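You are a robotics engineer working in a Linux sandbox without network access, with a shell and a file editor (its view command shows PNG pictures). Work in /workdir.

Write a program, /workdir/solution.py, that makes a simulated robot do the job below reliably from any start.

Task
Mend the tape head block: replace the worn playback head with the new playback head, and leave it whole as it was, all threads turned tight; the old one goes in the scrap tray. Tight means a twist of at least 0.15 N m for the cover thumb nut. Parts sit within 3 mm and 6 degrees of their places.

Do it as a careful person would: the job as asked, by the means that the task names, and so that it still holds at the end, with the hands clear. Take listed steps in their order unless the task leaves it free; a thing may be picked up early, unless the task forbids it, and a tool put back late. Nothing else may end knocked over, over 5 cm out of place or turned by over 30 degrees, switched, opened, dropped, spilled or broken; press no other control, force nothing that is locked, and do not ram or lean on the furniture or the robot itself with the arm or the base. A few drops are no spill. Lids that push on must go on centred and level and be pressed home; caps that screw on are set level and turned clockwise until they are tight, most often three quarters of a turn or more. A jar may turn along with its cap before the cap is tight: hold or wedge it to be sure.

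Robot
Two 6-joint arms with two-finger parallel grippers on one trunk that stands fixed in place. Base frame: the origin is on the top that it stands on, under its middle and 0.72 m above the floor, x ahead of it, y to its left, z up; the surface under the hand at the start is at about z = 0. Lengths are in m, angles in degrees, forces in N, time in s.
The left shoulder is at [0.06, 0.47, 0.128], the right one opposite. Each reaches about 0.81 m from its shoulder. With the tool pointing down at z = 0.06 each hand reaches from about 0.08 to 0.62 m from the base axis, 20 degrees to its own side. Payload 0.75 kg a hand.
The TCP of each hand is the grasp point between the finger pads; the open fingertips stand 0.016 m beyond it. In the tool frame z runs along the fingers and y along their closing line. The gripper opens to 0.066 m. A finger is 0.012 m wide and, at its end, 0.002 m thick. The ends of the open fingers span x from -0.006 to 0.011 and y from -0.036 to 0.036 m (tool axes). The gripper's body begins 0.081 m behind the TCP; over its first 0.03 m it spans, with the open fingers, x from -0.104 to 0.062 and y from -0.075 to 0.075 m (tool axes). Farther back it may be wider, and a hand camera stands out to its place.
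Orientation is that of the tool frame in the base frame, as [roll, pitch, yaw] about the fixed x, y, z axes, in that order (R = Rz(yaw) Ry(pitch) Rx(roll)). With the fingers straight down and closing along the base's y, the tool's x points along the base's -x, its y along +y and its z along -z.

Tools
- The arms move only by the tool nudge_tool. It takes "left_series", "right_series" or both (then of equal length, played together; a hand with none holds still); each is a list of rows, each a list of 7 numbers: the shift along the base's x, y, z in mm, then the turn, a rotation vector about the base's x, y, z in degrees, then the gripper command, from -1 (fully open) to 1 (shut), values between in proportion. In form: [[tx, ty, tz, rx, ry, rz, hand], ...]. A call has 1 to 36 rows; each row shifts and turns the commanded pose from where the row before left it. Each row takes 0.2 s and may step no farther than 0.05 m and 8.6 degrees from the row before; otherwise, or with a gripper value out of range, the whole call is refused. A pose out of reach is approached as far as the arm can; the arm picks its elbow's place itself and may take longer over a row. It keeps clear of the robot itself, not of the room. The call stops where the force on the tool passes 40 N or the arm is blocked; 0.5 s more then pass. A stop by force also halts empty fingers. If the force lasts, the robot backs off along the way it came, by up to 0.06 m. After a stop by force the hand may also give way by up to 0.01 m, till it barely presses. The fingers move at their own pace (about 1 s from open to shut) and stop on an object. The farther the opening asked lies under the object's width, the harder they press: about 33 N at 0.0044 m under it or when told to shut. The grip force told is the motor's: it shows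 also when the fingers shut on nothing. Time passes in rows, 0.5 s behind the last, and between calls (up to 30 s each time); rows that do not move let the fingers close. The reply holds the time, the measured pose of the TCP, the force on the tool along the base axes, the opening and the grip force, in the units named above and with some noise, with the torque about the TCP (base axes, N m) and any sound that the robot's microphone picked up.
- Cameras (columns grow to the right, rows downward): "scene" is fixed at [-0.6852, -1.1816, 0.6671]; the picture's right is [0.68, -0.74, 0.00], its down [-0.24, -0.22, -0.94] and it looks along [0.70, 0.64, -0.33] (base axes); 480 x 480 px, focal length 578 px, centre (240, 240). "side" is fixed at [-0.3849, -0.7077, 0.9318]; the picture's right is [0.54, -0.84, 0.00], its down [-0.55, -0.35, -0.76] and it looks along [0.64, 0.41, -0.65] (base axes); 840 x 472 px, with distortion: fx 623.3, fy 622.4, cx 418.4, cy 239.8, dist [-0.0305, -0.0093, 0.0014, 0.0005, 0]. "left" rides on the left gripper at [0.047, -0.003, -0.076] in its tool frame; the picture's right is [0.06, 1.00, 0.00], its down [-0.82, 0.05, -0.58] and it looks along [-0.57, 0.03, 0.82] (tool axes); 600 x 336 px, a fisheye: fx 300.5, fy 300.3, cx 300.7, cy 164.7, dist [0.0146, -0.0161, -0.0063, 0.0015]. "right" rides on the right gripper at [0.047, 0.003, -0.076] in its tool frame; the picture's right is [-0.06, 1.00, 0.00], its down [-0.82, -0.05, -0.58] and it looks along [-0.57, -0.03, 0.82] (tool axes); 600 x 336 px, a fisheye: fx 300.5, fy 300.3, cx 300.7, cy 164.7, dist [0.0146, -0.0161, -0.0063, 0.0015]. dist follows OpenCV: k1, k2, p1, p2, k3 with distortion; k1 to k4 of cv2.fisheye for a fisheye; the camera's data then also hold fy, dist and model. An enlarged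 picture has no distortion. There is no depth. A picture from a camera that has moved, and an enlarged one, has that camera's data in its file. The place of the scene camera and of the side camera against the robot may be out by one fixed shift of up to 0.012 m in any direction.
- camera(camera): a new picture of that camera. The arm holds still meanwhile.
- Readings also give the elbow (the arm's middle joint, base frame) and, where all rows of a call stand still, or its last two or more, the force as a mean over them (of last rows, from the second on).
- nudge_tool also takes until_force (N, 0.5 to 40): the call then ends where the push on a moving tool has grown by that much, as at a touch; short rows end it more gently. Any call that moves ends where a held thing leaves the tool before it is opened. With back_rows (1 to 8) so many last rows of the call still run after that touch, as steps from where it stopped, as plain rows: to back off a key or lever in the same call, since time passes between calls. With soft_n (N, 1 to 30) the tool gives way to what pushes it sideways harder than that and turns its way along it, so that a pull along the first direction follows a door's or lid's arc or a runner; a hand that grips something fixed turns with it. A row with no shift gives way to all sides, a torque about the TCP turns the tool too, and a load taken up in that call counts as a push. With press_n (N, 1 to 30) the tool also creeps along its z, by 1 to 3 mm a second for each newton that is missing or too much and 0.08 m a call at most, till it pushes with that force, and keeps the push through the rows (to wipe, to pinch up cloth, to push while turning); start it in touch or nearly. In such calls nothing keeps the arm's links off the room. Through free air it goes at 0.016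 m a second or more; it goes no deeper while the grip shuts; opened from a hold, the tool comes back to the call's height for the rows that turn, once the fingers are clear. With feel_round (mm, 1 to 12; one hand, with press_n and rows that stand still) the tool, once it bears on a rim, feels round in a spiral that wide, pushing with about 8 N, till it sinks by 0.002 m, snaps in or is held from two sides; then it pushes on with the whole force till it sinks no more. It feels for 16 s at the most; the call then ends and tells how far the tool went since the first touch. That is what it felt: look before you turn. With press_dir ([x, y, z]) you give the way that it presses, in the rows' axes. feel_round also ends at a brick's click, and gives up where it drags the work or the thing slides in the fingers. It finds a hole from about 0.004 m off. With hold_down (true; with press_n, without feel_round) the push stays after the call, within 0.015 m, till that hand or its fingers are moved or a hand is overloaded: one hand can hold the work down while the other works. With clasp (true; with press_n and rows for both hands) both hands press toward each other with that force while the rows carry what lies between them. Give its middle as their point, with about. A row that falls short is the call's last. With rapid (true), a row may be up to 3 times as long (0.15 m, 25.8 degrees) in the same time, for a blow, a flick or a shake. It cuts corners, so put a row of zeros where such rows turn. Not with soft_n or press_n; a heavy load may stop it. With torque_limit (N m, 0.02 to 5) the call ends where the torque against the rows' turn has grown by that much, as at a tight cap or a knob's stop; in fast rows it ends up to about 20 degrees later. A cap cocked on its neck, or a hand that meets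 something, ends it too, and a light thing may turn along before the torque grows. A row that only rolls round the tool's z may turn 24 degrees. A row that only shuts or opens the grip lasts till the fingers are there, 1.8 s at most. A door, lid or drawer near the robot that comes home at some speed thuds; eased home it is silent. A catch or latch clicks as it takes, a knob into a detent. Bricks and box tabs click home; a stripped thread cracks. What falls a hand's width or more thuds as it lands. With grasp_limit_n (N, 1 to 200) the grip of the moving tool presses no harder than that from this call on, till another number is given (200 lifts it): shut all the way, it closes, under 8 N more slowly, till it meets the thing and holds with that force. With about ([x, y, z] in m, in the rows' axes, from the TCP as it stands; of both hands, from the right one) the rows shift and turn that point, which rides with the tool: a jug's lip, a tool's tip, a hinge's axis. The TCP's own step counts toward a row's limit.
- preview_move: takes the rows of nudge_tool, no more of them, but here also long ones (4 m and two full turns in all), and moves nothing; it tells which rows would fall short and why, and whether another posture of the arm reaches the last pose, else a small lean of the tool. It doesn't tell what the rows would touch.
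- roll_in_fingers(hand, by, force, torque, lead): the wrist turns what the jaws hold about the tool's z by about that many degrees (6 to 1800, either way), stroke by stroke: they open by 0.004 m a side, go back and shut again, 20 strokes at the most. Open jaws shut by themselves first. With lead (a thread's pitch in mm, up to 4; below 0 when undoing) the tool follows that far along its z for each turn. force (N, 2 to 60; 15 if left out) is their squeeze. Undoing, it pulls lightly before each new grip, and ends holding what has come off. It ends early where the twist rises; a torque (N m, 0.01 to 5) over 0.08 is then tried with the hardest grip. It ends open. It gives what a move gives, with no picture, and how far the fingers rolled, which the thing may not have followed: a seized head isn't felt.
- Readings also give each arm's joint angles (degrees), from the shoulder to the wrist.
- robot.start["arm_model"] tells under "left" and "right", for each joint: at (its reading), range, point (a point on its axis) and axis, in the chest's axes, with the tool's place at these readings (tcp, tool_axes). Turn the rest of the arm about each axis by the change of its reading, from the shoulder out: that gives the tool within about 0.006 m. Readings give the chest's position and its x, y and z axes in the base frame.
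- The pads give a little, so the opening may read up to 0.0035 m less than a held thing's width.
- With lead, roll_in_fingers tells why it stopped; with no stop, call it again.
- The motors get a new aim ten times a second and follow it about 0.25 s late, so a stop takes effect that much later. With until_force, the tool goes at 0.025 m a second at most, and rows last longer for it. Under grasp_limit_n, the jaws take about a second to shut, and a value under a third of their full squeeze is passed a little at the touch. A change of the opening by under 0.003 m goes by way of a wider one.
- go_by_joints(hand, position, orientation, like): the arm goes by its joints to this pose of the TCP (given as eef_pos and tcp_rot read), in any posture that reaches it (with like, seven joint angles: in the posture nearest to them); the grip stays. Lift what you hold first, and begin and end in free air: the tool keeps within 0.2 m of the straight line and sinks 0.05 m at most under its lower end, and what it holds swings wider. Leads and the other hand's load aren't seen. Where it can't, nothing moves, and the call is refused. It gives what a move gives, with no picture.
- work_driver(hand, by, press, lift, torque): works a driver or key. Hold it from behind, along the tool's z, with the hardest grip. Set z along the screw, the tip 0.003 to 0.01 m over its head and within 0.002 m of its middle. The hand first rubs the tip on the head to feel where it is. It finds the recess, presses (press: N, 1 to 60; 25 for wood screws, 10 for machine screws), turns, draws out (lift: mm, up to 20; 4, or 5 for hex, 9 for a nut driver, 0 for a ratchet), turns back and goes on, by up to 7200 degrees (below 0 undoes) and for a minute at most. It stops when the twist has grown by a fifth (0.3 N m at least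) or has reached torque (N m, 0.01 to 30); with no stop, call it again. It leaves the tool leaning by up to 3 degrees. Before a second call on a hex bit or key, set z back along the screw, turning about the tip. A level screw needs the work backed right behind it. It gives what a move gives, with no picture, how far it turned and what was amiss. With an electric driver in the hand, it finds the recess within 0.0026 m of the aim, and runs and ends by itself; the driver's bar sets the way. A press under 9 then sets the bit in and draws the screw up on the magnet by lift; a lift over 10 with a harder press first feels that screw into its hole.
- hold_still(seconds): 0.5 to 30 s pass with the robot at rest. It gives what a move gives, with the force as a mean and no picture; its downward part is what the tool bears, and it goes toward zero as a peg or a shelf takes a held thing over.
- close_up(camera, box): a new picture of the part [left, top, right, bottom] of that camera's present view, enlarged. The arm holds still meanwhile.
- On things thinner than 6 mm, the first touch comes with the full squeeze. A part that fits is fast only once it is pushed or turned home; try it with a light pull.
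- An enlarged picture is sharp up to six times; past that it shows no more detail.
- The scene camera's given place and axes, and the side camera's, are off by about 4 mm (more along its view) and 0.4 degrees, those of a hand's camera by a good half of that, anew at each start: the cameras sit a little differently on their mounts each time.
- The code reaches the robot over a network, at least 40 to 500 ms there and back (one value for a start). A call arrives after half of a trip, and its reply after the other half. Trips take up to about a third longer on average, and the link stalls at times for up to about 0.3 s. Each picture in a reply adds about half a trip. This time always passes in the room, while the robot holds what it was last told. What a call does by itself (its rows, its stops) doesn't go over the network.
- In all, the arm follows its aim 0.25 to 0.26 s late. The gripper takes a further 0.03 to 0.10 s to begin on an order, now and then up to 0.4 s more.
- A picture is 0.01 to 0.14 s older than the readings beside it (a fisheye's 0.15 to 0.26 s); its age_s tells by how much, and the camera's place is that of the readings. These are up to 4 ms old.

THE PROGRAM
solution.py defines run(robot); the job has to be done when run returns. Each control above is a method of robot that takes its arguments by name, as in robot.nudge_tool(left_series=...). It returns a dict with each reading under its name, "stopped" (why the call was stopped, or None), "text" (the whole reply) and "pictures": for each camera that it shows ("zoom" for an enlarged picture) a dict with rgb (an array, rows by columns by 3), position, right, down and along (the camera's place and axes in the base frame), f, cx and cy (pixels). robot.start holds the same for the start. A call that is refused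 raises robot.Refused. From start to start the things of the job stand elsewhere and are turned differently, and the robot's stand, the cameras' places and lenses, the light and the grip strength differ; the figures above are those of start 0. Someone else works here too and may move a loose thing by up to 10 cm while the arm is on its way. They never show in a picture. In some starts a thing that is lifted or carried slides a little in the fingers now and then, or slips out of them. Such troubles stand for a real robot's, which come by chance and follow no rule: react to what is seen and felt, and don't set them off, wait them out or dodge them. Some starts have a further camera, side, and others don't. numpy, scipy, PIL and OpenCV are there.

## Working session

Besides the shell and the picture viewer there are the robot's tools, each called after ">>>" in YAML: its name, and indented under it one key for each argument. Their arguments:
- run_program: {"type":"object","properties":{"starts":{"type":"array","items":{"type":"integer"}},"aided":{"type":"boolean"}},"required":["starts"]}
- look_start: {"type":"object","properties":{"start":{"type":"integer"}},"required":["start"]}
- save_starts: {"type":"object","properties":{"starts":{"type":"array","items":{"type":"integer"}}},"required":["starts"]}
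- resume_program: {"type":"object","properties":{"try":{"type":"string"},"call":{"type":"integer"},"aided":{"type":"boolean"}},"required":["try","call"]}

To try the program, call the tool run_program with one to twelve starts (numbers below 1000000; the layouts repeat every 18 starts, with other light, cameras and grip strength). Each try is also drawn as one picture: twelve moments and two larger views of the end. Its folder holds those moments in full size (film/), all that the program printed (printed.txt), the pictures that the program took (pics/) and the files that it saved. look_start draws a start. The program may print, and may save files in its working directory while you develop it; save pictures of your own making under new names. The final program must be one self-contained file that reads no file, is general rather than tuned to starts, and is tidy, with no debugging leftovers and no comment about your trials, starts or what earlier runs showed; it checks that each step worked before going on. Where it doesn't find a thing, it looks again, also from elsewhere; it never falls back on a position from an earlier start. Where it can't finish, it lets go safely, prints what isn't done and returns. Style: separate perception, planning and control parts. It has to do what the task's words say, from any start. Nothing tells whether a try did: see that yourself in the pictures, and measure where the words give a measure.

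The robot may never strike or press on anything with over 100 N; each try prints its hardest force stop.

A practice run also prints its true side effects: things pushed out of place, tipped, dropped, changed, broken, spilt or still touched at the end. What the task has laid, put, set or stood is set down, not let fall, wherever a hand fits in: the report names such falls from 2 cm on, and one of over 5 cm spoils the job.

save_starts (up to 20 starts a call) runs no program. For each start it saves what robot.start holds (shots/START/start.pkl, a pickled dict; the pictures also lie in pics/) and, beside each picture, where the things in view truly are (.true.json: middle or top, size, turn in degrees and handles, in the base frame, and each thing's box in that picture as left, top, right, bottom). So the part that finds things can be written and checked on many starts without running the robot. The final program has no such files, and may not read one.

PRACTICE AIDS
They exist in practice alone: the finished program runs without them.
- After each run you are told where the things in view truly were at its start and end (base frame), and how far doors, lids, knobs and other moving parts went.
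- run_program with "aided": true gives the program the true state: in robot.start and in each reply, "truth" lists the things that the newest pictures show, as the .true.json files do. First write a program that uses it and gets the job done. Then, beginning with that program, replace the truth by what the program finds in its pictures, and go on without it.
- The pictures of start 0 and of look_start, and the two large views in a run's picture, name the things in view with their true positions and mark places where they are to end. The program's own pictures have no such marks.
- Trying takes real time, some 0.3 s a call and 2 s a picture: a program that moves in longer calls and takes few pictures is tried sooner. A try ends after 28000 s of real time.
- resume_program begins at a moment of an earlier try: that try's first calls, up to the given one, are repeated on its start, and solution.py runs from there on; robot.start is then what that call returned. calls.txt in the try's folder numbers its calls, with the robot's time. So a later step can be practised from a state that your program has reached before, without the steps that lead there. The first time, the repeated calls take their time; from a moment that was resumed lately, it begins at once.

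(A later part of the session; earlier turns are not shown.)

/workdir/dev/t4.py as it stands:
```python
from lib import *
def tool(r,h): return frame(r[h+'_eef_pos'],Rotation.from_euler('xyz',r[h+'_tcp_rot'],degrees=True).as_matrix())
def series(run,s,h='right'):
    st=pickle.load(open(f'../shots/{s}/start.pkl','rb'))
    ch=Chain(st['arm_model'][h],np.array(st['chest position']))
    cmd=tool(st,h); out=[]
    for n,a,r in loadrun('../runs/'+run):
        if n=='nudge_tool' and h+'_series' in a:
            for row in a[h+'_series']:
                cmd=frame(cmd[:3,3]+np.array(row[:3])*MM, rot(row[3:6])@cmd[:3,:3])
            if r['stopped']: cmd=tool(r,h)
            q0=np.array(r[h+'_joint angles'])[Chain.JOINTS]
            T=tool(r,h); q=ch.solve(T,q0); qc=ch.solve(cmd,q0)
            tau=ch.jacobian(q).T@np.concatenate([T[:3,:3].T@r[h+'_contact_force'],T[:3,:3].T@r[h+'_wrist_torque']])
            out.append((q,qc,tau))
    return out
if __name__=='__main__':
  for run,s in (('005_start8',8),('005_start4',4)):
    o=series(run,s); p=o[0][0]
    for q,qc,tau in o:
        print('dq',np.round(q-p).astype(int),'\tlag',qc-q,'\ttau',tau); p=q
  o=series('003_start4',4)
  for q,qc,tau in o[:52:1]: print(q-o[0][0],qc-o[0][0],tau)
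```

```bash
cd /workdir; for r in 217 224 230 231; do echo == $r; grep -E "\*\*|STEP|examine|plan|descend|review" runs/033_start$r/events.txt | tail -32 | cut -c1-190; done
```

```text
== 217
#526 t1400   descend 0 -0.4,-0.4,15.0 -1.9,1.1,13.4 -2.8,1.0,12.3 F [1, 0, -1]
#533 t1416  examine cover [420.5 165.7   0. ] True  [420.7 166.4  18.8] yaw114 up-1.00 [-178.4    1.9  114.4] cpu5
#554 t1458   descend 0 -0.5,-0.4,15.0 -2.6,1.0,11.3 -2.7,0.4,8.7 -3.3,1.6,8.5 -3.7,1.2,8.6 F [-2, -1, 2, 1, -2]
#561 t1475  examine cover [420.6 165.9   0. ] True  [421.3 165.7  18.8] yaw-66 up-1.00 [179.   -1.9 -66.1] cpu6
#582 t1520   descend 0 -0.6,-0.3,15.0 -1.9,1.2,11.1 -2.3,0.4,8.9 -3.7,1.1,8.2 -4.0,1.4,8.2 F [-2, -2, 2, 4, -1]
#589 t1536  examine cover [421.6 165.2   0. ] True  [422.  165.1  18.8] yaw114 up-1.00 [-178.6    1.9  114. ] cpu6
#589 t1536 ** Could not take off the cover yet: no arm can take the cover to its place.
#611 t1586   descend 0 -0.5,-0.3,15.0 -1.7,0.5,11.4 -3.2,0.6,9.5 -3.3,1.0,9.5 F [-2, -1, 0, 0]
#618 t1606  examine cover [422.  164.7   0. ] True  [422.8 165.4  19. ] yaw114 up-1.00 [-178.5    2.   114.1] cpu10
#637 t1646   descend 0 -0.5,-0.4,15.0 -1.7,0.6,11.9 -2.5,0.7,11.0 -2.4,1.2,11.6 F [-1, -1, -1, 0]
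#644 t1667  examine cover [422.3 164.8   0. ] True  [422.9 165.   18.9] yaw-66 up-1.00 [178.3  -2.  -66. ] cpu12
#659 t1700   descend 0 -0.5,-0.4,15.0 -1.5,0.1,10.8 -2.3,1.6,10.5 -2.8,1.6,10.5 F [-2, 0, -1, 1]
#666 t1717  examine cover [422.7 164.5   0. ] True  [423.4 164.   19. ] yaw114 up-1.00 [-178.2    2.   114.2] cpu6
#686 t1757   descend 0 -0.5,-0.5,15.0 -1.0,0.8,10.3 -2.6,1.2,10.1 -3.0,1.0,9.6 F [-3, 0, 0, -1]
#693 t1775  examine cover [423.4 163.6   0. ] True  [423.8 164.5  18.9] yaw-66 up-1.00 [178.3  -2.1 -66.5] cpu8
#710 t1810   descend 0 -0.5,-0.4,15.0 -1.6,1.1,12.4 -1.9,1.0,9.6 -3.5,1.1,11.2 -2.8,0.5,9.3 F [-2, 0, -1, -1, -1]
#717 t1828  examine cover [423.5 163.9   0. ] True  [423.4 164.4  19. ] yaw113 up-1.00 [-178.4    2.   112.9] cpu7
#717 t1828 ** Could not take off the cover yet: no arm can take the cover to its place.
#735 t1866   descend 0 -0.4,-0.5,15.0 -1.0,0.5,12.7 -0.7,-0.0,12.1 -1.9,-0.6,12.2 F [-2, -2, 0, -1]
#742 t1887  examine cover [423.4 164.    0. ] True  [423.4 164.2  18.9] yaw113 up-1.00 [-178.6    2.1  112.6] cpu9
#757 t1918   descend 0 -0.5,-0.4,15.0 -0.9,0.5,12.3 -2.2,0.8,10.7 -2.4,0.9,10.7 F [-2, 5, 5, 0]
#764 t1938  examine cover [423.3 164.    0. ] True  [423.4 163.9  18.8] yaw-68 up-1.00 [178.7  -2.2 -67.7] cpu9
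#784 t1979   descend 0 -0.5,-0.3,15.0 -2.0,1.3,12.8 -2.1,0.8,11.4 -2.2,1.0,11.4 F [0, 0, 1, 0]
#791 t1997  examine cover [423.1 163.5   0. ] True  [423.4 164.3  18.9] yaw-67 up-1.00 [178.4  -1.9 -67.4] cpu9
#811 t2040   descend 0 -0.4,-0.4,15.0 -0.2,1.3,12.1 -1.2,2.6,10.4 -1.3,2.0,9.7 F [-2, 0, 0, 0]
#818 t2060  examine cover [423.4 163.9   0. ] True  [422.9 164.8  18.9] yaw112 up-1.00 [-178.7    2.2  111.9] cpu10
#833 t2092   descend 0 -0.4,-0.3,15.0 -0.3,-0.5,10.3 -1.7,0.1,9.6 -1.7,0.9,10.2 F [-2, 4, -1, -1]
#840 t2113  examine cover [422.6 164.4   0. ] True  [422.8 164.7  19. ] yaw112 up-1.00 [-178.3    2.1  111.7] cpu9
#840 t2113 ** Could not take off the cover yet: no arm can take the cover to its place.
#840 t2113 ** Not done: take off the cover; take off the hum shield.
#840 t2113 STEP free the hands cpu336
#840 t2113 STEP clear the hands cpu336
== 224
#86 t250  plan first nut left final [372. 136.   0.] yaw-60 up1.00 grip z [ 0.  0. -1.] q [-47.  29.  90.   0.  61.  13.] cpu2.2
#95 t266  plan first nut left final [372. 136.   0.] yaw-60 up1.00 grip z [ 0. -0. -1.] q [-47.  28.  91.  -0.  60.  13.] cpu2.3
#101 t277   descend 0.0 -0.4,-0.1,7.8 1.1,0.4,0.9 -0.8,0.4,-0.4 F [-1, 3, 4]
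#103 t280 STEP take off the second nut cpu38
#133 t398  plan second nut right final [ 300. -260.    0.] yaw-90 up1.00 grip z [ 0.  0. -1.] q [ 41.   7. 124.   0.  48. -19.] cpu2.6
#141 t412  plan second nut right final [ 300. -260.    0.] yaw-90 up1.00 grip z [-0.  0. -1.] q [ 41.   7. 125.   0.  47. -19.] cpu2.5
#143 t417 ** Could not take off the second nut yet: TEST DROP second nut row 0 of 7 at [ 207.7 -190.3   87.2] yaw-90 up1.00.
#153 t441  examine second nut [ 154.  -165.3   62. ] True  [ 153.8 -168.5   67.9] yaw-90 up1.00 cpu3
#153 t441  plan second nut right final [ 300. -260.    0.] yaw-60 up1.00 grip z [ 0.  0. -1.] q [ 42.   7. 125.   0.  48. -78.] cpu2.9
#163 t459  plan second nut right final [ 300. -260.    0.] yaw-60 up1.00 grip z [-0. -0. -1.] q [ 41.   7. 125.   2.  48. -80.] cpu2.8
#170 t472   descend 0.0 -0.0,-0.6,7.6 -0.3,0.2,3.6 -0.5,-0.1,-0.7 -0.8,-1.5,-0.9 F [-2, 0, 11, 3]
#172 t475 STEP take off the cover cpu61
#172 t475  plan cover right final [ 192. -620.    0.] yaw60 up1.00 grip z [ 0.  0. -1.] q [-49. -13. 148.   0.  45.  71.] cpu0.1
#182 t488  plan cover right final [ 192. -620.    0.] yaw60 up1.00 grip z [ 0. -0. -1.] q [-50. -13. 148.   0.  45.  70.] cpu0.2
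#185 t501 ** Could not take off the cover yet: TEST DROP cover row 44 of 49 at [ 219.4 -617.    72.2] yaw70 up1.00.
#193 t518  examine cover [ 219.4 -617.     0. ] True  [ 223.5 -617.6   -0.4] yaw-108 up1.00 [  -0.5    0.1 -108.4] cpu6
#193 t518 STEP take off the hum shield cpu69
#193 t518  plan hum shield right final [ 264. -404.    0.] yaw-30 up1.00 grip z [ 0.  0. -1.] q [ 19. -14. 144.   0.  50. -41.] cpu1.2
#203 t541  plan hum shield right final [ 264. -404.    0.] yaw-30 up1.00 grip z [ 0.  0. -1.] q [ 18. -14. 144.   0.  49. -42.] cpu1.2
#205 t546 ** Could not take off the hum shield yet: TEST DROP hum shield row 4 of 12 at [ 237.7 -222.2   60.6] yaw-68 up1.00.
#215 t575  examine hum shield [ 274.  -247.4    0. ] True  [ 273.9 -247.6   39.2] yaw161 up-1.00 cpu8
#217 t581  review second nut loose
#217 t581 ** Could not take off the hum shield yet: no arm can take the hum shield to its place.
#219 t589 ** Could not take off the hum shield yet: no arm can take the hum shield to its place.
#221 t597 ** Could not take off the hum shield yet: no arm can take the hum shield to its place.
#223 t604 ** Could not take off the hum shield yet: no arm can take the hum shield to its place.
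#225 t612 ** Could not take off the hum shield yet: no arm can take the hum shield to its place.
#227 t620 ** Could not take off the hum shield yet: no arm can take the hum shield to its place.
#229 t628 ** Could not take off the hum shield yet: no arm can take the hum shield to its place.
#229 t628 ** Not done: take off the hum shield.
#229 t628 STEP free the hands cpu126
#229 t628 STEP clear the hands cpu126
== 230
#241 t606  plan first nut right final [ 372. -116.    0.] yaw-120 up1.00 grip z [-0.  -0.6 -0.8] q [33. 44. 73. 35. 85. 53.] cpu3.8
#253 t630  plan first nut right final [ 372. -116.    0.] yaw-120 up1.00 grip z [-0.  -0.6 -0.8] q [33. 44. 73. 36. 85. 53.] cpu4.2
#259 t646   descend 0.0 2.4,-0.4,4.4 -1.3,0.8,0.7 -1.3,1.3,0.7 F [4, 10, 6]
#261 t649 STEP take off the second nut cpu143
#310 t792  plan second nut right final [ 264. -512.    0.] yaw180 up1.00 grip z [ 0.  0. -1.] q [-12. -11. 147.   0.  44.  18.] cpu2.6
#323 t812  plan second nut right final [ 264. -512.    0.] yaw180 up1.00 grip z [-0.  0. -1.] q [-12. -11. 147.  -0.  43.  19.] cpu3.6
#329 t826   descend 0.0 0.6,1.2,5.1 -1.2,0.8,1.1 -1.5,0.8,0.7 F [6, 18, 20]
#331 t829 STEP take off the cover cpu154
#331 t829  plan cover right final [ 408. -152.    0.] yaw180 up1.00 grip z [ 0.  0. -1.] q [42. 31. 86.  0. 63. 42.] cpu0.3
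#342 t846  plan cover right final [ 408. -152.    0.] yaw180 up1.00 grip z [-0. -0. -1.] q [42. 31. 86. -0. 63. 42.] cpu0.3
#344 t850 ** Could not take off the cover yet: TEST DROP cover row 1 of 14 at [ 171.5 -140.5   85.8] yaw-105 up1.00.
#352 t867  examine cover [ 171.5 -140.5    0. ] True  [ 146.2 -163.5   36. ] yaw-83 up0.58 [-54.3  -0.1 -82.7] cpu9
#352 t867  plan cover right halt [300.  206.6  15. ] yaw0 up0.77 grip z [ 0.  1. -0.] q [67. 51. 60. 42. 27. 36.] cpu2.1
#370 t903  plan cover right halt [300.  206.6  15. ] yaw0 up0.77 grip z [-0.  1.  0.] q [67. 50. 61. 42. 27. 36.] cpu2.1
#372 t914 ** Could not take off the cover yet: TEST DROP cover row 28 of 55 at [  12.2 -147.1  163.7] yaw102 up0.24.
#380 t929  examine cover [   4.  -150.3    0. ] True  [ -53.6 -158.8   18.4] yaw-60 up-0.80 [-143.3    0.3  -60.2] cpu6
#393 t954   descend 0 -0.1,-8.9,12.0 3.3,-5.3,5.5 0.1,-0.9,1.4 -1.7,-1.7,0.7 F [-2, 1, 10, 11]
#400 t974  examine cover [ -49.4 -156.4    0. ] True  [ -42.6 -150.    18.1] yaw120 up-1.00 [-179.7   -0.1  119.7] cpu7
#414 t998   descend 0 -0.0,0.1,15.0 1.0,-1.6,10.0 -0.8,-0.2,3.8 -0.2,-2.2,0.9 -0.4,-2.5,0.1 F [0, 0, 1, 4, 0]
#421 t1013  examine cover [ -42.4 -149.9    0. ] True  [ -37.1 -146.2   19. ] yaw119 up-0.76 [-139.2    0.3  119.5] cpu6
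#421 t1013  plan cover right halt [191.3 206.8  15. ] yaw-30 up0.77 grip z [ 0.  1. -0.] q [ 85.  47.  68. -49.  26. -27.] cpu2.3
#435 t1043  plan cover right halt [227.3 206.8  15. ] yaw-30 up0.77 grip z [0. 1. 0.] q [ 82.  48.  67. -45.  24. -33.] cpu1.7
#437 t1050 ** Could not take off the cover yet: TEST DROP cover row 12 of 36 at [ 64.6 -95.7 139.8] yaw68 up-0.21.
#445 t1072  examine cover [ 57.4 -90.5   0. ] True  [ 32. -64.  19.] yaw-139 up-0.99 [-170.2   -0.  -139.4] cpu7
#445 t1072 ** Could not take off the cover yet: no arm can take the cover to its place.
#447 t1081 ** Could not take off the cover yet: no arm can take the cover to its place.
#449 t1086 ** Could not take off the cover yet: no arm can take the cover to its place.
#451 t1091 ** Could not take off the cover yet: no arm can take the cover to its place.
#453 t1096 ** Could not take off the cover yet: no arm can take the cover to its place.
#453 t1096 ** Not done: take off the cover; take off the hum shield.
#453 t1096 STEP free the hands cpu215
#453 t1096 STEP clear the hands cpu215
== 231
#360 t954  examine hum shield [ 180.5 -121.5   16. ] False 0.28/56[-1.4  1.3 -0.5][-0.8  3.3 -0.2] False cpu1
#368 t977  examine hum shield [ 155.1 -144.    16. ] False 0.33/99 0.14/64 0.38/89 0.29/89 0.12/67 0.43/61 0.27/74 0.09/90 0.45/61 0.25/72 0.11/60 0.38/82 0.28/52 0.17/72 0.34/104 0.27/63 0.
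#384 t1008  examine hum shield [ 168. -152.    0.] False 0.15/84[0.8 0.  0.2][-0.1 -0.2 -1.6] False cpu1
#392 t1031  examine hum shield [ 169.5 -132.6   16. ] False 0.39/70 0.12/87 0.35/71 0.48/52 0.12/88 0.35/71 0.46/51 0.11/49 0.19/70 0.34/40 0.11/100 0.35/72 0.39/66 0.12/126 0.27/108 0.41/73
#400 t1057  examine hum shield [ 151.5 -128.1   16. ] False 0.32/73 0.36/52 0.21/100 0.35/113 0.37/54 0.21/102 0.38/45 0.41/66 0.17/129 0.34/52 0.29/54 0.19/77 0.34/69 0.41/67 0.24/94 0.29/6
#402 t1065  examine hum shield [ 124. -224.    0.] False 0.14/105[1.4 0.1 3.4][-0.8  0.5  0.3] False cpu1
#404 t1070  examine hum shield [328.  84.   0.] False 0.16/50[0.1 0.5 0. ][ 0.2 -0.1 -0. ] False cpu1
#420 t1099  examine hum shield [ 172. -132.    0.] False 0.14/125[-3.7 -0.5  6.3][ 0.8 -2.4  1.6] False cpu2
#428 t1124  examine hum shield [ 179.5 -145.4   16. ] False 0.43/41 0.43/41 0.09/79 0.15/43 0.31/58 0.23/99 0.17/55 0.15/58 0.35/91 0.12/53 0.11/59 0.35/91 0.14/81 0.29/60 0.19/89 0.10/97 0.
#432 t1140  examine hum shield [ 134. -151.    0.] False 0.15/64[-5.7 -0.1  1.7][ 0.6 -0.1  2.1] False cpu1
#438 t1154  examine hum shield [ 264. -220.    0.] False 0.49/75 0.46/76 0.33/117 0.35/78 0.46/76 0.33/117 0.35/78 0.49/75 0.23/176 0.18/134 0.49/75 0.30/128 0.25/93 0.42/77 0.27/170 0.29/13
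#460 t1201  examine hum shield [ 189.5 -134.    16. ] False 0.30/73 0.27/90 0.29/49 0.19/93 0.32/47 0.23/62 0.19/93 0.34/51 0.16/87 0.18/59 0.33/50 0.20/113 0.17/83 0.32/47 0.16/85 0.22/105 
#468 t1227  examine hum shield [ 137.2 -140.1   16. ] False 0.40/76 0.51/60 0.23/97 0.36/46 0.51/62 0.21/132 0.32/53 0.51/60 0.23/93 0.27/79 0.30/104 0.20/151 0.34/69 0.33/73 0.19/57 0.27/99
#471 t1242  examine hum shield [264. 232.   0.] False 0.29/153[ 1.6 -1.8  5. ][-2.4 -0.   0.3] False cpu2
#471 t1242 ** Could not take off the hum shield yet: the hum shield was not found.
#482 t1276  examine hum shield [ 162.8 -169.8    0. ] False 0.42/48 0.27/83 0.23/121 0.44/56 0.27/68 0.28/76 0.20/106 0.28/55 0.23/115 0.41/79 0.28/60 0.31/84 0.15/108 0.21/72 0.20/123 0.44/
#490 t1300  examine hum shield [ 165.6 -130.6   16. ] False 0.40/81 0.26/62 0.24/99 0.38/76 0.25/58 0.23/66 0.45/56 0.14/65 0.38/84 0.31/99 0.24/64 0.22/54 0.49/87 0.20/81 0.22/84 0.44/56 0.
#498 t1329  examine hum shield [ 235.1 -224.8    0. ] True  [ 277.2 -307.1   15.6] yaw-117 up0.01 cpu7
#498 t1329  plan hum shield right final [ 192. -368.    0.] yaw-30 up1.00 grip z [-0.  -0.6 -0.8] q [ 48.   8. 130.  -8.  81.  -8.] cpu1.4
#500 t1340 ** Could not take off the hum shield yet: the hum shield is not where it was.
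#508 t1361  examine hum shield [ 259.7 -298.3    0. ] True  [ 254.7 -312.9   15.6] yaw153 up0.07 cpu8
#508 t1361  plan hum shield right halt [ 139.  -665.8   15.6] yaw120 up0.00 grip z [-0. -1. -0.] q [-60. -13. 146.   0.  47.  90.] cpu5.0
#523 t1394 ** Could not take off the hum shield yet: the fingers closed to 0.0002 m instead of on the hum shield.
#525 t1397  plan hum shield right halt [326.2 -61.   15.6] yaw150 up0.00 grip z [ 0. -1. -0.] q [57. 40. 68.  0. 72. -3.] cpu5.3
#537 t1425 ** Could not take off the hum shield yet: the fingers closed to 0.0001 m instead of on the hum shield.
#539 t1428  plan hum shield right halt [ 139.  -665.8   15.6] yaw120 up0.00 grip z [-0. -1. -0.] q [-60. -13. 146.   0.  47.  90.] cpu4.2
#549 t1452 ** Could not take off the hum shield yet: the fingers closed to 0.0052 m instead of on the hum shield.
#551 t1455  plan hum shield right halt [ 139.  -665.8   15.6] yaw120 up0.00 grip z [-0. -1. -0.] q [-60. -13. 146.   0.  47.  90.] cpu6.0
#553 t1465 ** Could not take off the hum shield yet: the hum shield is not where it was.
#553 t1465 ** Not done: take off the hum shield.
#553 t1465 STEP free the hands cpu409
#553 t1465 STEP clear the hands cpu409
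```

```bash
cd /workdir; grep -nE "\*\*|STEP|examine" runs/033_start231/events.txt | sed -n 1,60p | cut -c1-170 | tail -28; ls runs/033_start231 runs/033_start224 runs/033_start217 | tr '\n' ' '; cat dev/sub.py dev/ck.py dev/nlib.py /tmp/t4.py 2>/dev/null
```

```text
292:#349 t919  examine hum shield [264. 232.   0.] False 0.26/186[ 0.7 -2.8 -1.1][-0.5 -0.1  1. ] False cpu2
293:#349 t919 ** Could not take off the hum shield yet: the hum shield was not found.
296:#355 t935  examine hum shield [ 162.8 -171.4    0. ] False 0.29/93[ 4.9 -0.6 -1.4][0.5 1.  0.9] False cpu2
300:#360 t954  examine hum shield [ 180.5 -121.5   16. ] False 0.28/56[-1.4  1.3 -0.5][-0.8  3.3 -0.2] False cpu1
308:#368 t977  examine hum shield [ 155.1 -144.    16. ] False 0.33/99 0.14/64 0.38/89 0.29/89 0.12/67 0.43/61 0.27/74 0.09/90 0.45/61 0.25/72 0.11/60 0.38/82 0.28/52 0.1
318:#384 t1008  examine hum shield [ 168. -152.    0.] False 0.15/84[0.8 0.  0.2][-0.1 -0.2 -1.6] False cpu1
326:#392 t1031  examine hum shield [ 169.5 -132.6   16. ] False 0.39/70 0.12/87 0.35/71 0.48/52 0.12/88 0.35/71 0.46/51 0.11/49 0.19/70 0.34/40 0.11/100 0.35/72 0.39/66 0
334:#400 t1057  examine hum shield [ 151.5 -128.1   16. ] False 0.32/73 0.36/52 0.21/100 0.35/113 0.37/54 0.21/102 0.38/45 0.41/66 0.17/129 0.34/52 0.29/54 0.19/77 0.34/6
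336:#402 t1065  examine hum shield [ 124. -224.    0.] False 0.14/105[1.4 0.1 3.4][-0.8  0.5  0.3] False cpu1
338:#404 t1070  examine hum shield [328.  84.   0.] False 0.16/50[0.1 0.5 0. ][ 0.2 -0.1 -0. ] False cpu1
348:#420 t1099  examine hum shield [ 172. -132.    0.] False 0.14/125[-3.7 -0.5  6.3][ 0.8 -2.4  1.6] False cpu2
356:#428 t1124  examine hum shield [ 179.5 -145.4   16. ] False 0.43/41 0.43/41 0.09/79 0.15/43 0.31/58 0.23/99 0.17/55 0.15/58 0.35/91 0.12/53 0.11/59 0.35/91 0.14/81 0.
359:#432 t1140  examine hum shield [ 134. -151.    0.] False 0.15/64[-5.7 -0.1  1.7][ 0.6 -0.1  2.1] False cpu1
366:#438 t1154  examine hum shield [ 264. -220.    0.] False 0.49/75 0.46/76 0.33/117 0.35/78 0.46/76 0.33/117 0.35/78 0.49/75 0.23/176 0.18/134 0.49/75 0.30/128 0.25/93 
382:#460 t1201  examine hum shield [ 189.5 -134.    16. ] False 0.30/73 0.27/90 0.29/49 0.19/93 0.32/47 0.23/62 0.19/93 0.34/51 0.16/87 0.18/59 0.33/50 0.20/113 0.17/83 0
390:#468 t1227  examine hum shield [ 137.2 -140.1   16. ] False 0.40/76 0.51/60 0.23/97 0.36/46 0.51/62 0.21/132 0.32/53 0.51/60 0.23/93 0.27/79 0.30/104 0.20/151 0.34/69
393:#471 t1242  examine hum shield [264. 232.   0.] False 0.29/153[ 1.6 -1.8  5. ][-2.4 -0.   0.3] False cpu2
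394:#471 t1242 ** Could not take off the hum shield yet: the hum shield was not found.
403:#482 t1276  examine hum shield [ 162.8 -169.8    0. ] False 0.42/48 0.27/83 0.23/121 0.44/56 0.27/68 0.28/76 0.20/106 0.28/55 0.23/115 0.41/79 0.28/60 0.31/84 0.15/10
411:#490 t1300  examine hum shield [ 165.6 -130.6   16. ] False 0.40/81 0.26/62 0.24/99 0.38/76 0.25/58 0.23/66 0.45/56 0.14/65 0.38/84 0.31/99 0.24/64 0.22/54 0.49/87 0.
422:#498 t1329  examine hum shield [ 235.1 -224.8    0. ] True  [ 277.2 -307.1   15.6] yaw-117 up0.01 cpu7
426:#500 t1340 ** Could not take off the hum shield yet: the hum shield is not where it was.
436:#508 t1361  examine hum shield [ 259.7 -298.3    0. ] True  [ 254.7 -312.9   15.6] yaw153 up0.07 cpu8
444:#523 t1394 ** Could not take off the hum shield yet: the fingers closed to 0.0002 m instead of on the hum shield.
451:#537 t1425 ** Could not take off the hum shield yet: the fingers closed to 0.0001 m instead of on the hum shield.
458:#549 t1452 ** Could not take off the hum shield yet: the fingers closed to 0.0052 m instead of on the hum shield.
462:#553 t1465 ** Could not take off the hum shield yet: the hum shield is not where it was.
463:#553 t1465 ** Not done: take off the hum shield.
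runs/033_start217: calls.txt ck_172.pkl ck_35.pkl ck_48.pkl ck_92.pkl events.txt film.png fits.pkl log.pkl printed.txt solution.py  runs/033_start224: calls.txt ck_103.pkl ck_172.pkl ck_193.pkl ck_34.pkl ck_47.pkl events.txt film.png fits.pkl log.pkl printed.txt solution.py  runs/033_start231: calls.txt ck_105.pkl ck_168.pkl ck_212.pkl ck_35.pkl ck_49.pkl events.txt film.png fits.pkl log.pkl printed.txt solution.py def sub(f,a,b):
    f='/workdir/dev/new/'+f if '/' not in f else f
    s=open(f).read(); assert s.count(a)==1,(f,a,s.count(a)); open(f,'w').write(s.replace(a,b))
import sys; sys.path.insert(0,'/workdir/dev')
from rl import *
import nlib
class Un(pickle.Unpickler):
    def persistent_load(s,k): return None if k=='_robot' else getattr(nlib,k)
def ck(run,n=10**6):
    f=max((f for f in glob.glob(run+'/ck_*.pkl') if int(f.split('_')[-1][:-4])<=n),key=lambda f:int(f.split('_')[-1][:-4]))
    return Un(open(f,'rb')).load()[2]
def look_of(run,n,job,data=None):
    L,F,file=data or run_data(run); side=L[n][1]['camera']; r=next(L[i][2] for i in range(n,0,-1) if 'time' in L[i][2])
    limb=[l for l in job.planner.limbs if l.side==side][0]; f=file[n]
    p=json.load(open(f[:-4]+'.json')); p['rgb']=np.array(Image.open(f).convert('RGB'))
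    return Look(p,limb,limb.chain.inverse(tool_reading(r,side)),r[side+'_finger_gap'])
import json, glob, pickle, os, sys, time
from PIL import Image
_here=os.path.dirname(os.path.abspath(__file__))
for _n in sorted(glob.glob(_here+'/new/*.py')):
    exec(compile(open(_n).read(), _n,'exec'))
np.set_printoptions(precision=2, suppress=True, linewidth=200)
STARTS=[0,1,3,7,8,9,10,11,13,15,16,17]
def load(s): return pickle.load(open(f'/workdir/runs/015_start{s}/shots.pkl','rb'))
def truths(D):
    T={}
    for sh in [D['start']]+D['shots']:
        for t in sh['truth'] or []: T.setdefault(t['name'],t)
    return T
def yaw_of(p): return float(np.degrees(np.arctan2(p[1,0],p[0,0])))
def rgb_of(v): return np.clip(v.tone**2-8,0,255).astype(np.uint8)
def draw(view, items, scale=1.5, img=None):
    im=cv2.resize(rgb_of(view) if img is None else img,None,fx=scale,fy=scale,interpolation=cv2.INTER_CUBIC)
    for it in items:
        shape,pose,col=it[:3]
        t=Trace(view,shape,pose,it[3] if len(it)>3 else ())
        for p in t.pixels:
            q=((p+0.5)*scale-0.5)*16
            cv2.circle(im,(int(q[0]),int(q[1])),10,col,-1,cv2.LINE_AA,4)
    return im
def tile(ims,out,cols=3):
    H=max(i.shape[0] for i in ims);W=max(i.shape[1] for i in ims)
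    rows=(len(ims)+cols-1)//cols; M=np.zeros((H*rows,W*cols,3),np.uint8)
    for k,i in enumerate(ims): M[(k//cols)*H:(k//cols)*H+i.shape[0],(k%cols)*W:(k%cols)*W+i.shape[1]]=i
    Image.fromarray(M).save(out)
def looks_of(D):
    w=World(); L={h:Limb(h,D['start'],w) for h in ('left','right')}
    out=[]
    for sh in D['shots']:
        q=sh['angles']*([-1,1,1,-1,1,-1] if sh['side']=='left' else 1)
        k=Look(sh['pic'],L[sh['side']],q,sh['gap']); k.tag=sh['tag']; out.append(k)
    return w,L,out
# replays _examine on recorded pictures
import sys; sys.path.insert(0,'/workdir/dev')
from ck import *
import nlib
def replay(run,ns,name,spot,ckn=None):
    run='/workdir/runs/'+run; D=run_data(run); job=ck(run,ckn or ns[0]); fresh=Bench(); b=job.bench
    for a,c in zip(b.parts,fresh.parts): a.shape,a.rests,a.grips=c.shape,c.rests,c.grips
    thing=b.nuts[0] if name=='nut' else getattr(b,name); b.lose(thing,None)
    looks=iter([look_of(run,n,job,D) for n in ns]); job.eyes.look_at=lambda *a,**k: next(looks)
    out=[]; s0=nlib.search
    def s(*a,**k): f=s0(*a,**k); out.append(f'{f.support:.2f}/{f.length:.0f}'); return f
    nlib.search=s
    try: r=(job.eyes._examine_cover if name=='cover' else job.eyes._examine)(thing,np.array(spot)/1000)
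    except StopIteration: r='more'
    nlib.search=s0
    p=b.world[thing.name] if r is True else np.eye(4)
    print(run[-12:],ns,r,(p[:3,3]*1000).round(1),p[2,:3],' '.join(out)); return job
if __name__=='__main__':
    replay('030_start3',[103,105,107],'nut',[467,-116,0])
    replay('030_start3',[623,625,628],'nut',[337,9,0]) if 0 else 0
    replay('030_start3',[636,638,640],'nut',[334.6,7,0])
    replay('030_start116',[597,599,601],'nut',[241,-12.5,0])
    replay('030_start116',[832,834,836],'nut',[162,-305,0])
    replay('030_start3',[888,890,892],'nut',[230,-205,16])
    replay('030_start14',[96],'nut',[191.7,-73.2,0])
    replay('030_start14',[146,148,150],'nut',[328,-252,0])
    for a in (('030_start9',[177,179,181],'cover',[204,-170,0]),('030_start10',[168,170,172],'cover',[215,30,0]),('029_start116',[167,169,171],'cover',[252,-107,0])):
        job=replay(*a); c=job.bench.cover; t=time.time(); print(job.planner.pinching(c,job.bench.pose(c)[None]), (lambda r:r and (r[0].side,r[1].pose[:3,3]))(job.planner.rocking(c)),time.time()-t)
```

```bash
cd /workdir; grep -nE "TEST DROP" runs/033_start231/events.txt runs/033_start224/events.txt runs/033_start217/events.txt | cut -c1-200; grep -nE "^#2(2[0-9]|3[0-9]) " runs/033_start231/events.txt | cut -c1-200; sed -n 222,232p runs/033_start231/calls.txt | cut -c1-150; grep -nE "^#2(5[0-9]|6[0-9]|7[0-9]) " runs/033_start217/events.txt | cut -c1-200
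```

```text
runs/033_start231/events.txt:93:#95 t276 ** Could not take off the first nut yet: TEST DROP first nut row 5 of 7 at [368.9 135.1  36.2] yaw-90 up1.00.
runs/033_start231/events.txt:148:#180 t494 ** Could not take off the cover yet: TEST DROP cover row 13 of 41 at [ 230.6 -254.8  253.7] yaw-120 up1.00.
runs/033_start231/events.txt:172:#204 t541 ** Could not take off the cover yet: TEST DROP cover row 37 of 42 at [ 255.3 -548.5   45.9] yaw109 up1.00.
runs/033_start231/events.txt:193:#228 t590 ** Could not take off the hum shield yet: TEST DROP hum shield row 4 of 17 at [ 159.6 -163.3   87.6] yaw-72 up1.00.
runs/033_start224/events.txt:126:#143 t417 ** Could not take off the second nut yet: TEST DROP second nut row 0 of 7 at [ 207.7 -190.3   87.2] yaw-90 up1.00.
runs/033_start224/events.txt:158:#185 t501 ** Could not take off the cover yet: TEST DROP cover row 44 of 49 at [ 219.4 -617.    72.2] yaw70 up1.00.
runs/033_start224/events.txt:179:#205 t546 ** Could not take off the hum shield yet: TEST DROP hum shield row 4 of 12 at [ 237.7 -222.2   60.6] yaw-68 up1.00.
runs/033_start217/events.txt:128:#142 t468 ** Could not take off the second nut yet: TEST DROP second nut row 2 of 6 at [291.3 184.8  59.8] yaw63 up1.00.
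runs/033_start217/events.txt:159:#185 t563 ** Could not take off the cover yet: TEST DROP cover row 3 of 12 at [453.7 141.2  69.4] yaw90 up1.00.
runs/033_start217/events.txt:182:#208 t618 ** Could not take off the cover yet: TEST DROP cover row 21 of 30 at [237.1 -34.  101.7] yaw-47 up-1.00.
runs/033_start217/events.txt:226:#257 t741 ** Could not take off the cover yet: TEST DROP cover row 10 of 28 at [418.7 246.7  88. ] yaw-69 up-0.35.
189:#223 t581   settle 3 [-0.5 -0.4  0.3] [-0.  -0.  -0.1]
190:#224 t582  closed hum shield 0.0298 32.2
191:#226 t585   see held r True 0.82/117[-0.   0.6 -1.7][0.1 0.  0.1] [ 2.5  0.  40.4] yaw-90 up-1.00
192:#226 t585  plan hum shield right final [ 120. -296.    0.] yaw0 up1.00 grip z [ 0. -0. -1.] q [ 71. -20. 149.  -0.  51. -19.] cpu1.6
193:#228 t590 ** Could not take off the hum shield yet: TEST DROP hum shield row 4 of 17 at [ 159.6 -163.3   87.6] yaw-72 up1.00.
194:#231 t595   swing r 4 top 165 miss [ 0.7  2.8 -1.7]
195:#233 t604   swing r 5 top 158 miss [0.3 1.2 0.5]
196:#234 t604  examine hum shield [ 174.5 -132.1   16. ] False 0.29/55[-0.8  2.2 -0.4][-0.9  3.6 -0.3] False cpu2
197:#235 t610   swing r 19 top 161 miss [0.8 3.1 0.4]
198:#237 t617   swing r 4 top 155 miss [ 1.5  0.7 -1. ]
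199:#238 t617  examine hum shield [ 156.6 -133.4   16. ] False 0.26/52[-8.5  0.   0.2][ 1.4 -0.  -0.1] False cpu1
200:#239 t626   swing r 33 top 161 miss [-0.8  3.2  0.8]
222 579.5 s nudge_tool
223 581.0 s nudge_tool
224 582.0 s nudge_tool
225 584.7 s nudge_tool
226 584.8 s close_up
227 588.9 s nudge_tool
228 590.3 s nudge_tool
229 591.3 s nudge_tool
230 593.3 s nudge_tool
231 595.2 s nudge_tool
232 595.3 s close_up
221:#251 t727   settle 3 [-0.  -0.1 -0.2] [ 0.1 -0.  -0. ]
222:#252 t729   settle 0 [-0.3 -0.6 -0.1] [-0.1  0.1  0.1]
223:#253 t731  closed cover 0.0032 33.1
224:#255 t733   see held l True 0.80/141[ 0.2  0.  -0.1][-0.5  0.   0.5] [ 2.6  2.1 26.3] yaw180 up-0.01
225:#255 t733  plan cover left halt [336.  497.4  15. ] yaw0 up0.77 grip z [-0. -1. -0.] q [ 35.  18. 122. -39.  78.  58.] cpu1.5
226:#257 t741 ** Could not take off the cover yet: TEST DROP cover row 10 of 28 at [418.7 246.7  88. ] yaw-69 up-0.35.
227:#260 t747   swing l 6 top 168 miss [ 0.9 -0.   0.6]
228:#261 t747   bycolour 0.62 [414.1 172.9   6.1] [-11.2   4.3 113.5]
229:#262 t756   swing l 14 top 169 miss [ 0.8 -0.1  2.3]
230:#263 t756   bycolour 0.64 [413.2 171.8  12. ] [  0.3  -0.  -65.9]
231:#264 t767   swing l 27 top 155 miss [0.4 0.4 4.8]
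232:#265 t767   bycolour 0.65 [411.9 174.   12.9] [ -3.8  -1.8 -66.4]
233:#265 t767   fits 0.62/156 0.65/249 0.62/240 0.75/130 0.76/186 0.74/181
234:#265 t767   see cover l True 0.76/115[-0.5  0.3 -0. ][ 0.7 -0.6 -0.1] [412.  172.8  17.9] yaw-67 up-1.00
235:#265 t767   see cover l True 0.73/180[-0.2 -0.2 -0.5][-0.6  0.3  0.2] [411.9 173.   18.1] yaw-67 up-1.00
236:#265 t767  examine cover [410.5 244.3   0. ] True  [411.9 172.8  18.7] yaw-67 up-1.00 [178.1  -1.6 -67.1] cpu12
237:#266 t776   swing l 11 top 160 miss [0.7 0.4 1.3]
238:#267 t776   see cover l True 0.78/128[-0.2 -0.1  0.1][ 0.  -0.   0.2] [412.  172.8  18.7] yaw-67 up-1.00
239:#269 t778   see cover l True 0.71/56[0.  0.6 0.6][-0.1  0.   0.1] [411.5 172.5  18.6] yaw-67 up-1.00
240:#273 t787   settle 4 [-0.4 -0.2  1. ] [-0.2 -0.3 -0.2]
241:#274 t789   settle 0 [ 0.2 -0.7  1.1] [-0.1 -0.  -0.2]
242:#278 t796   descend 0 -0.4,-0.5,15.0 -1.7,0.9,10.4 -2.6,1.7,9.9 -3.3,1.8,9.8 F [0, 2, 4, -1]
```

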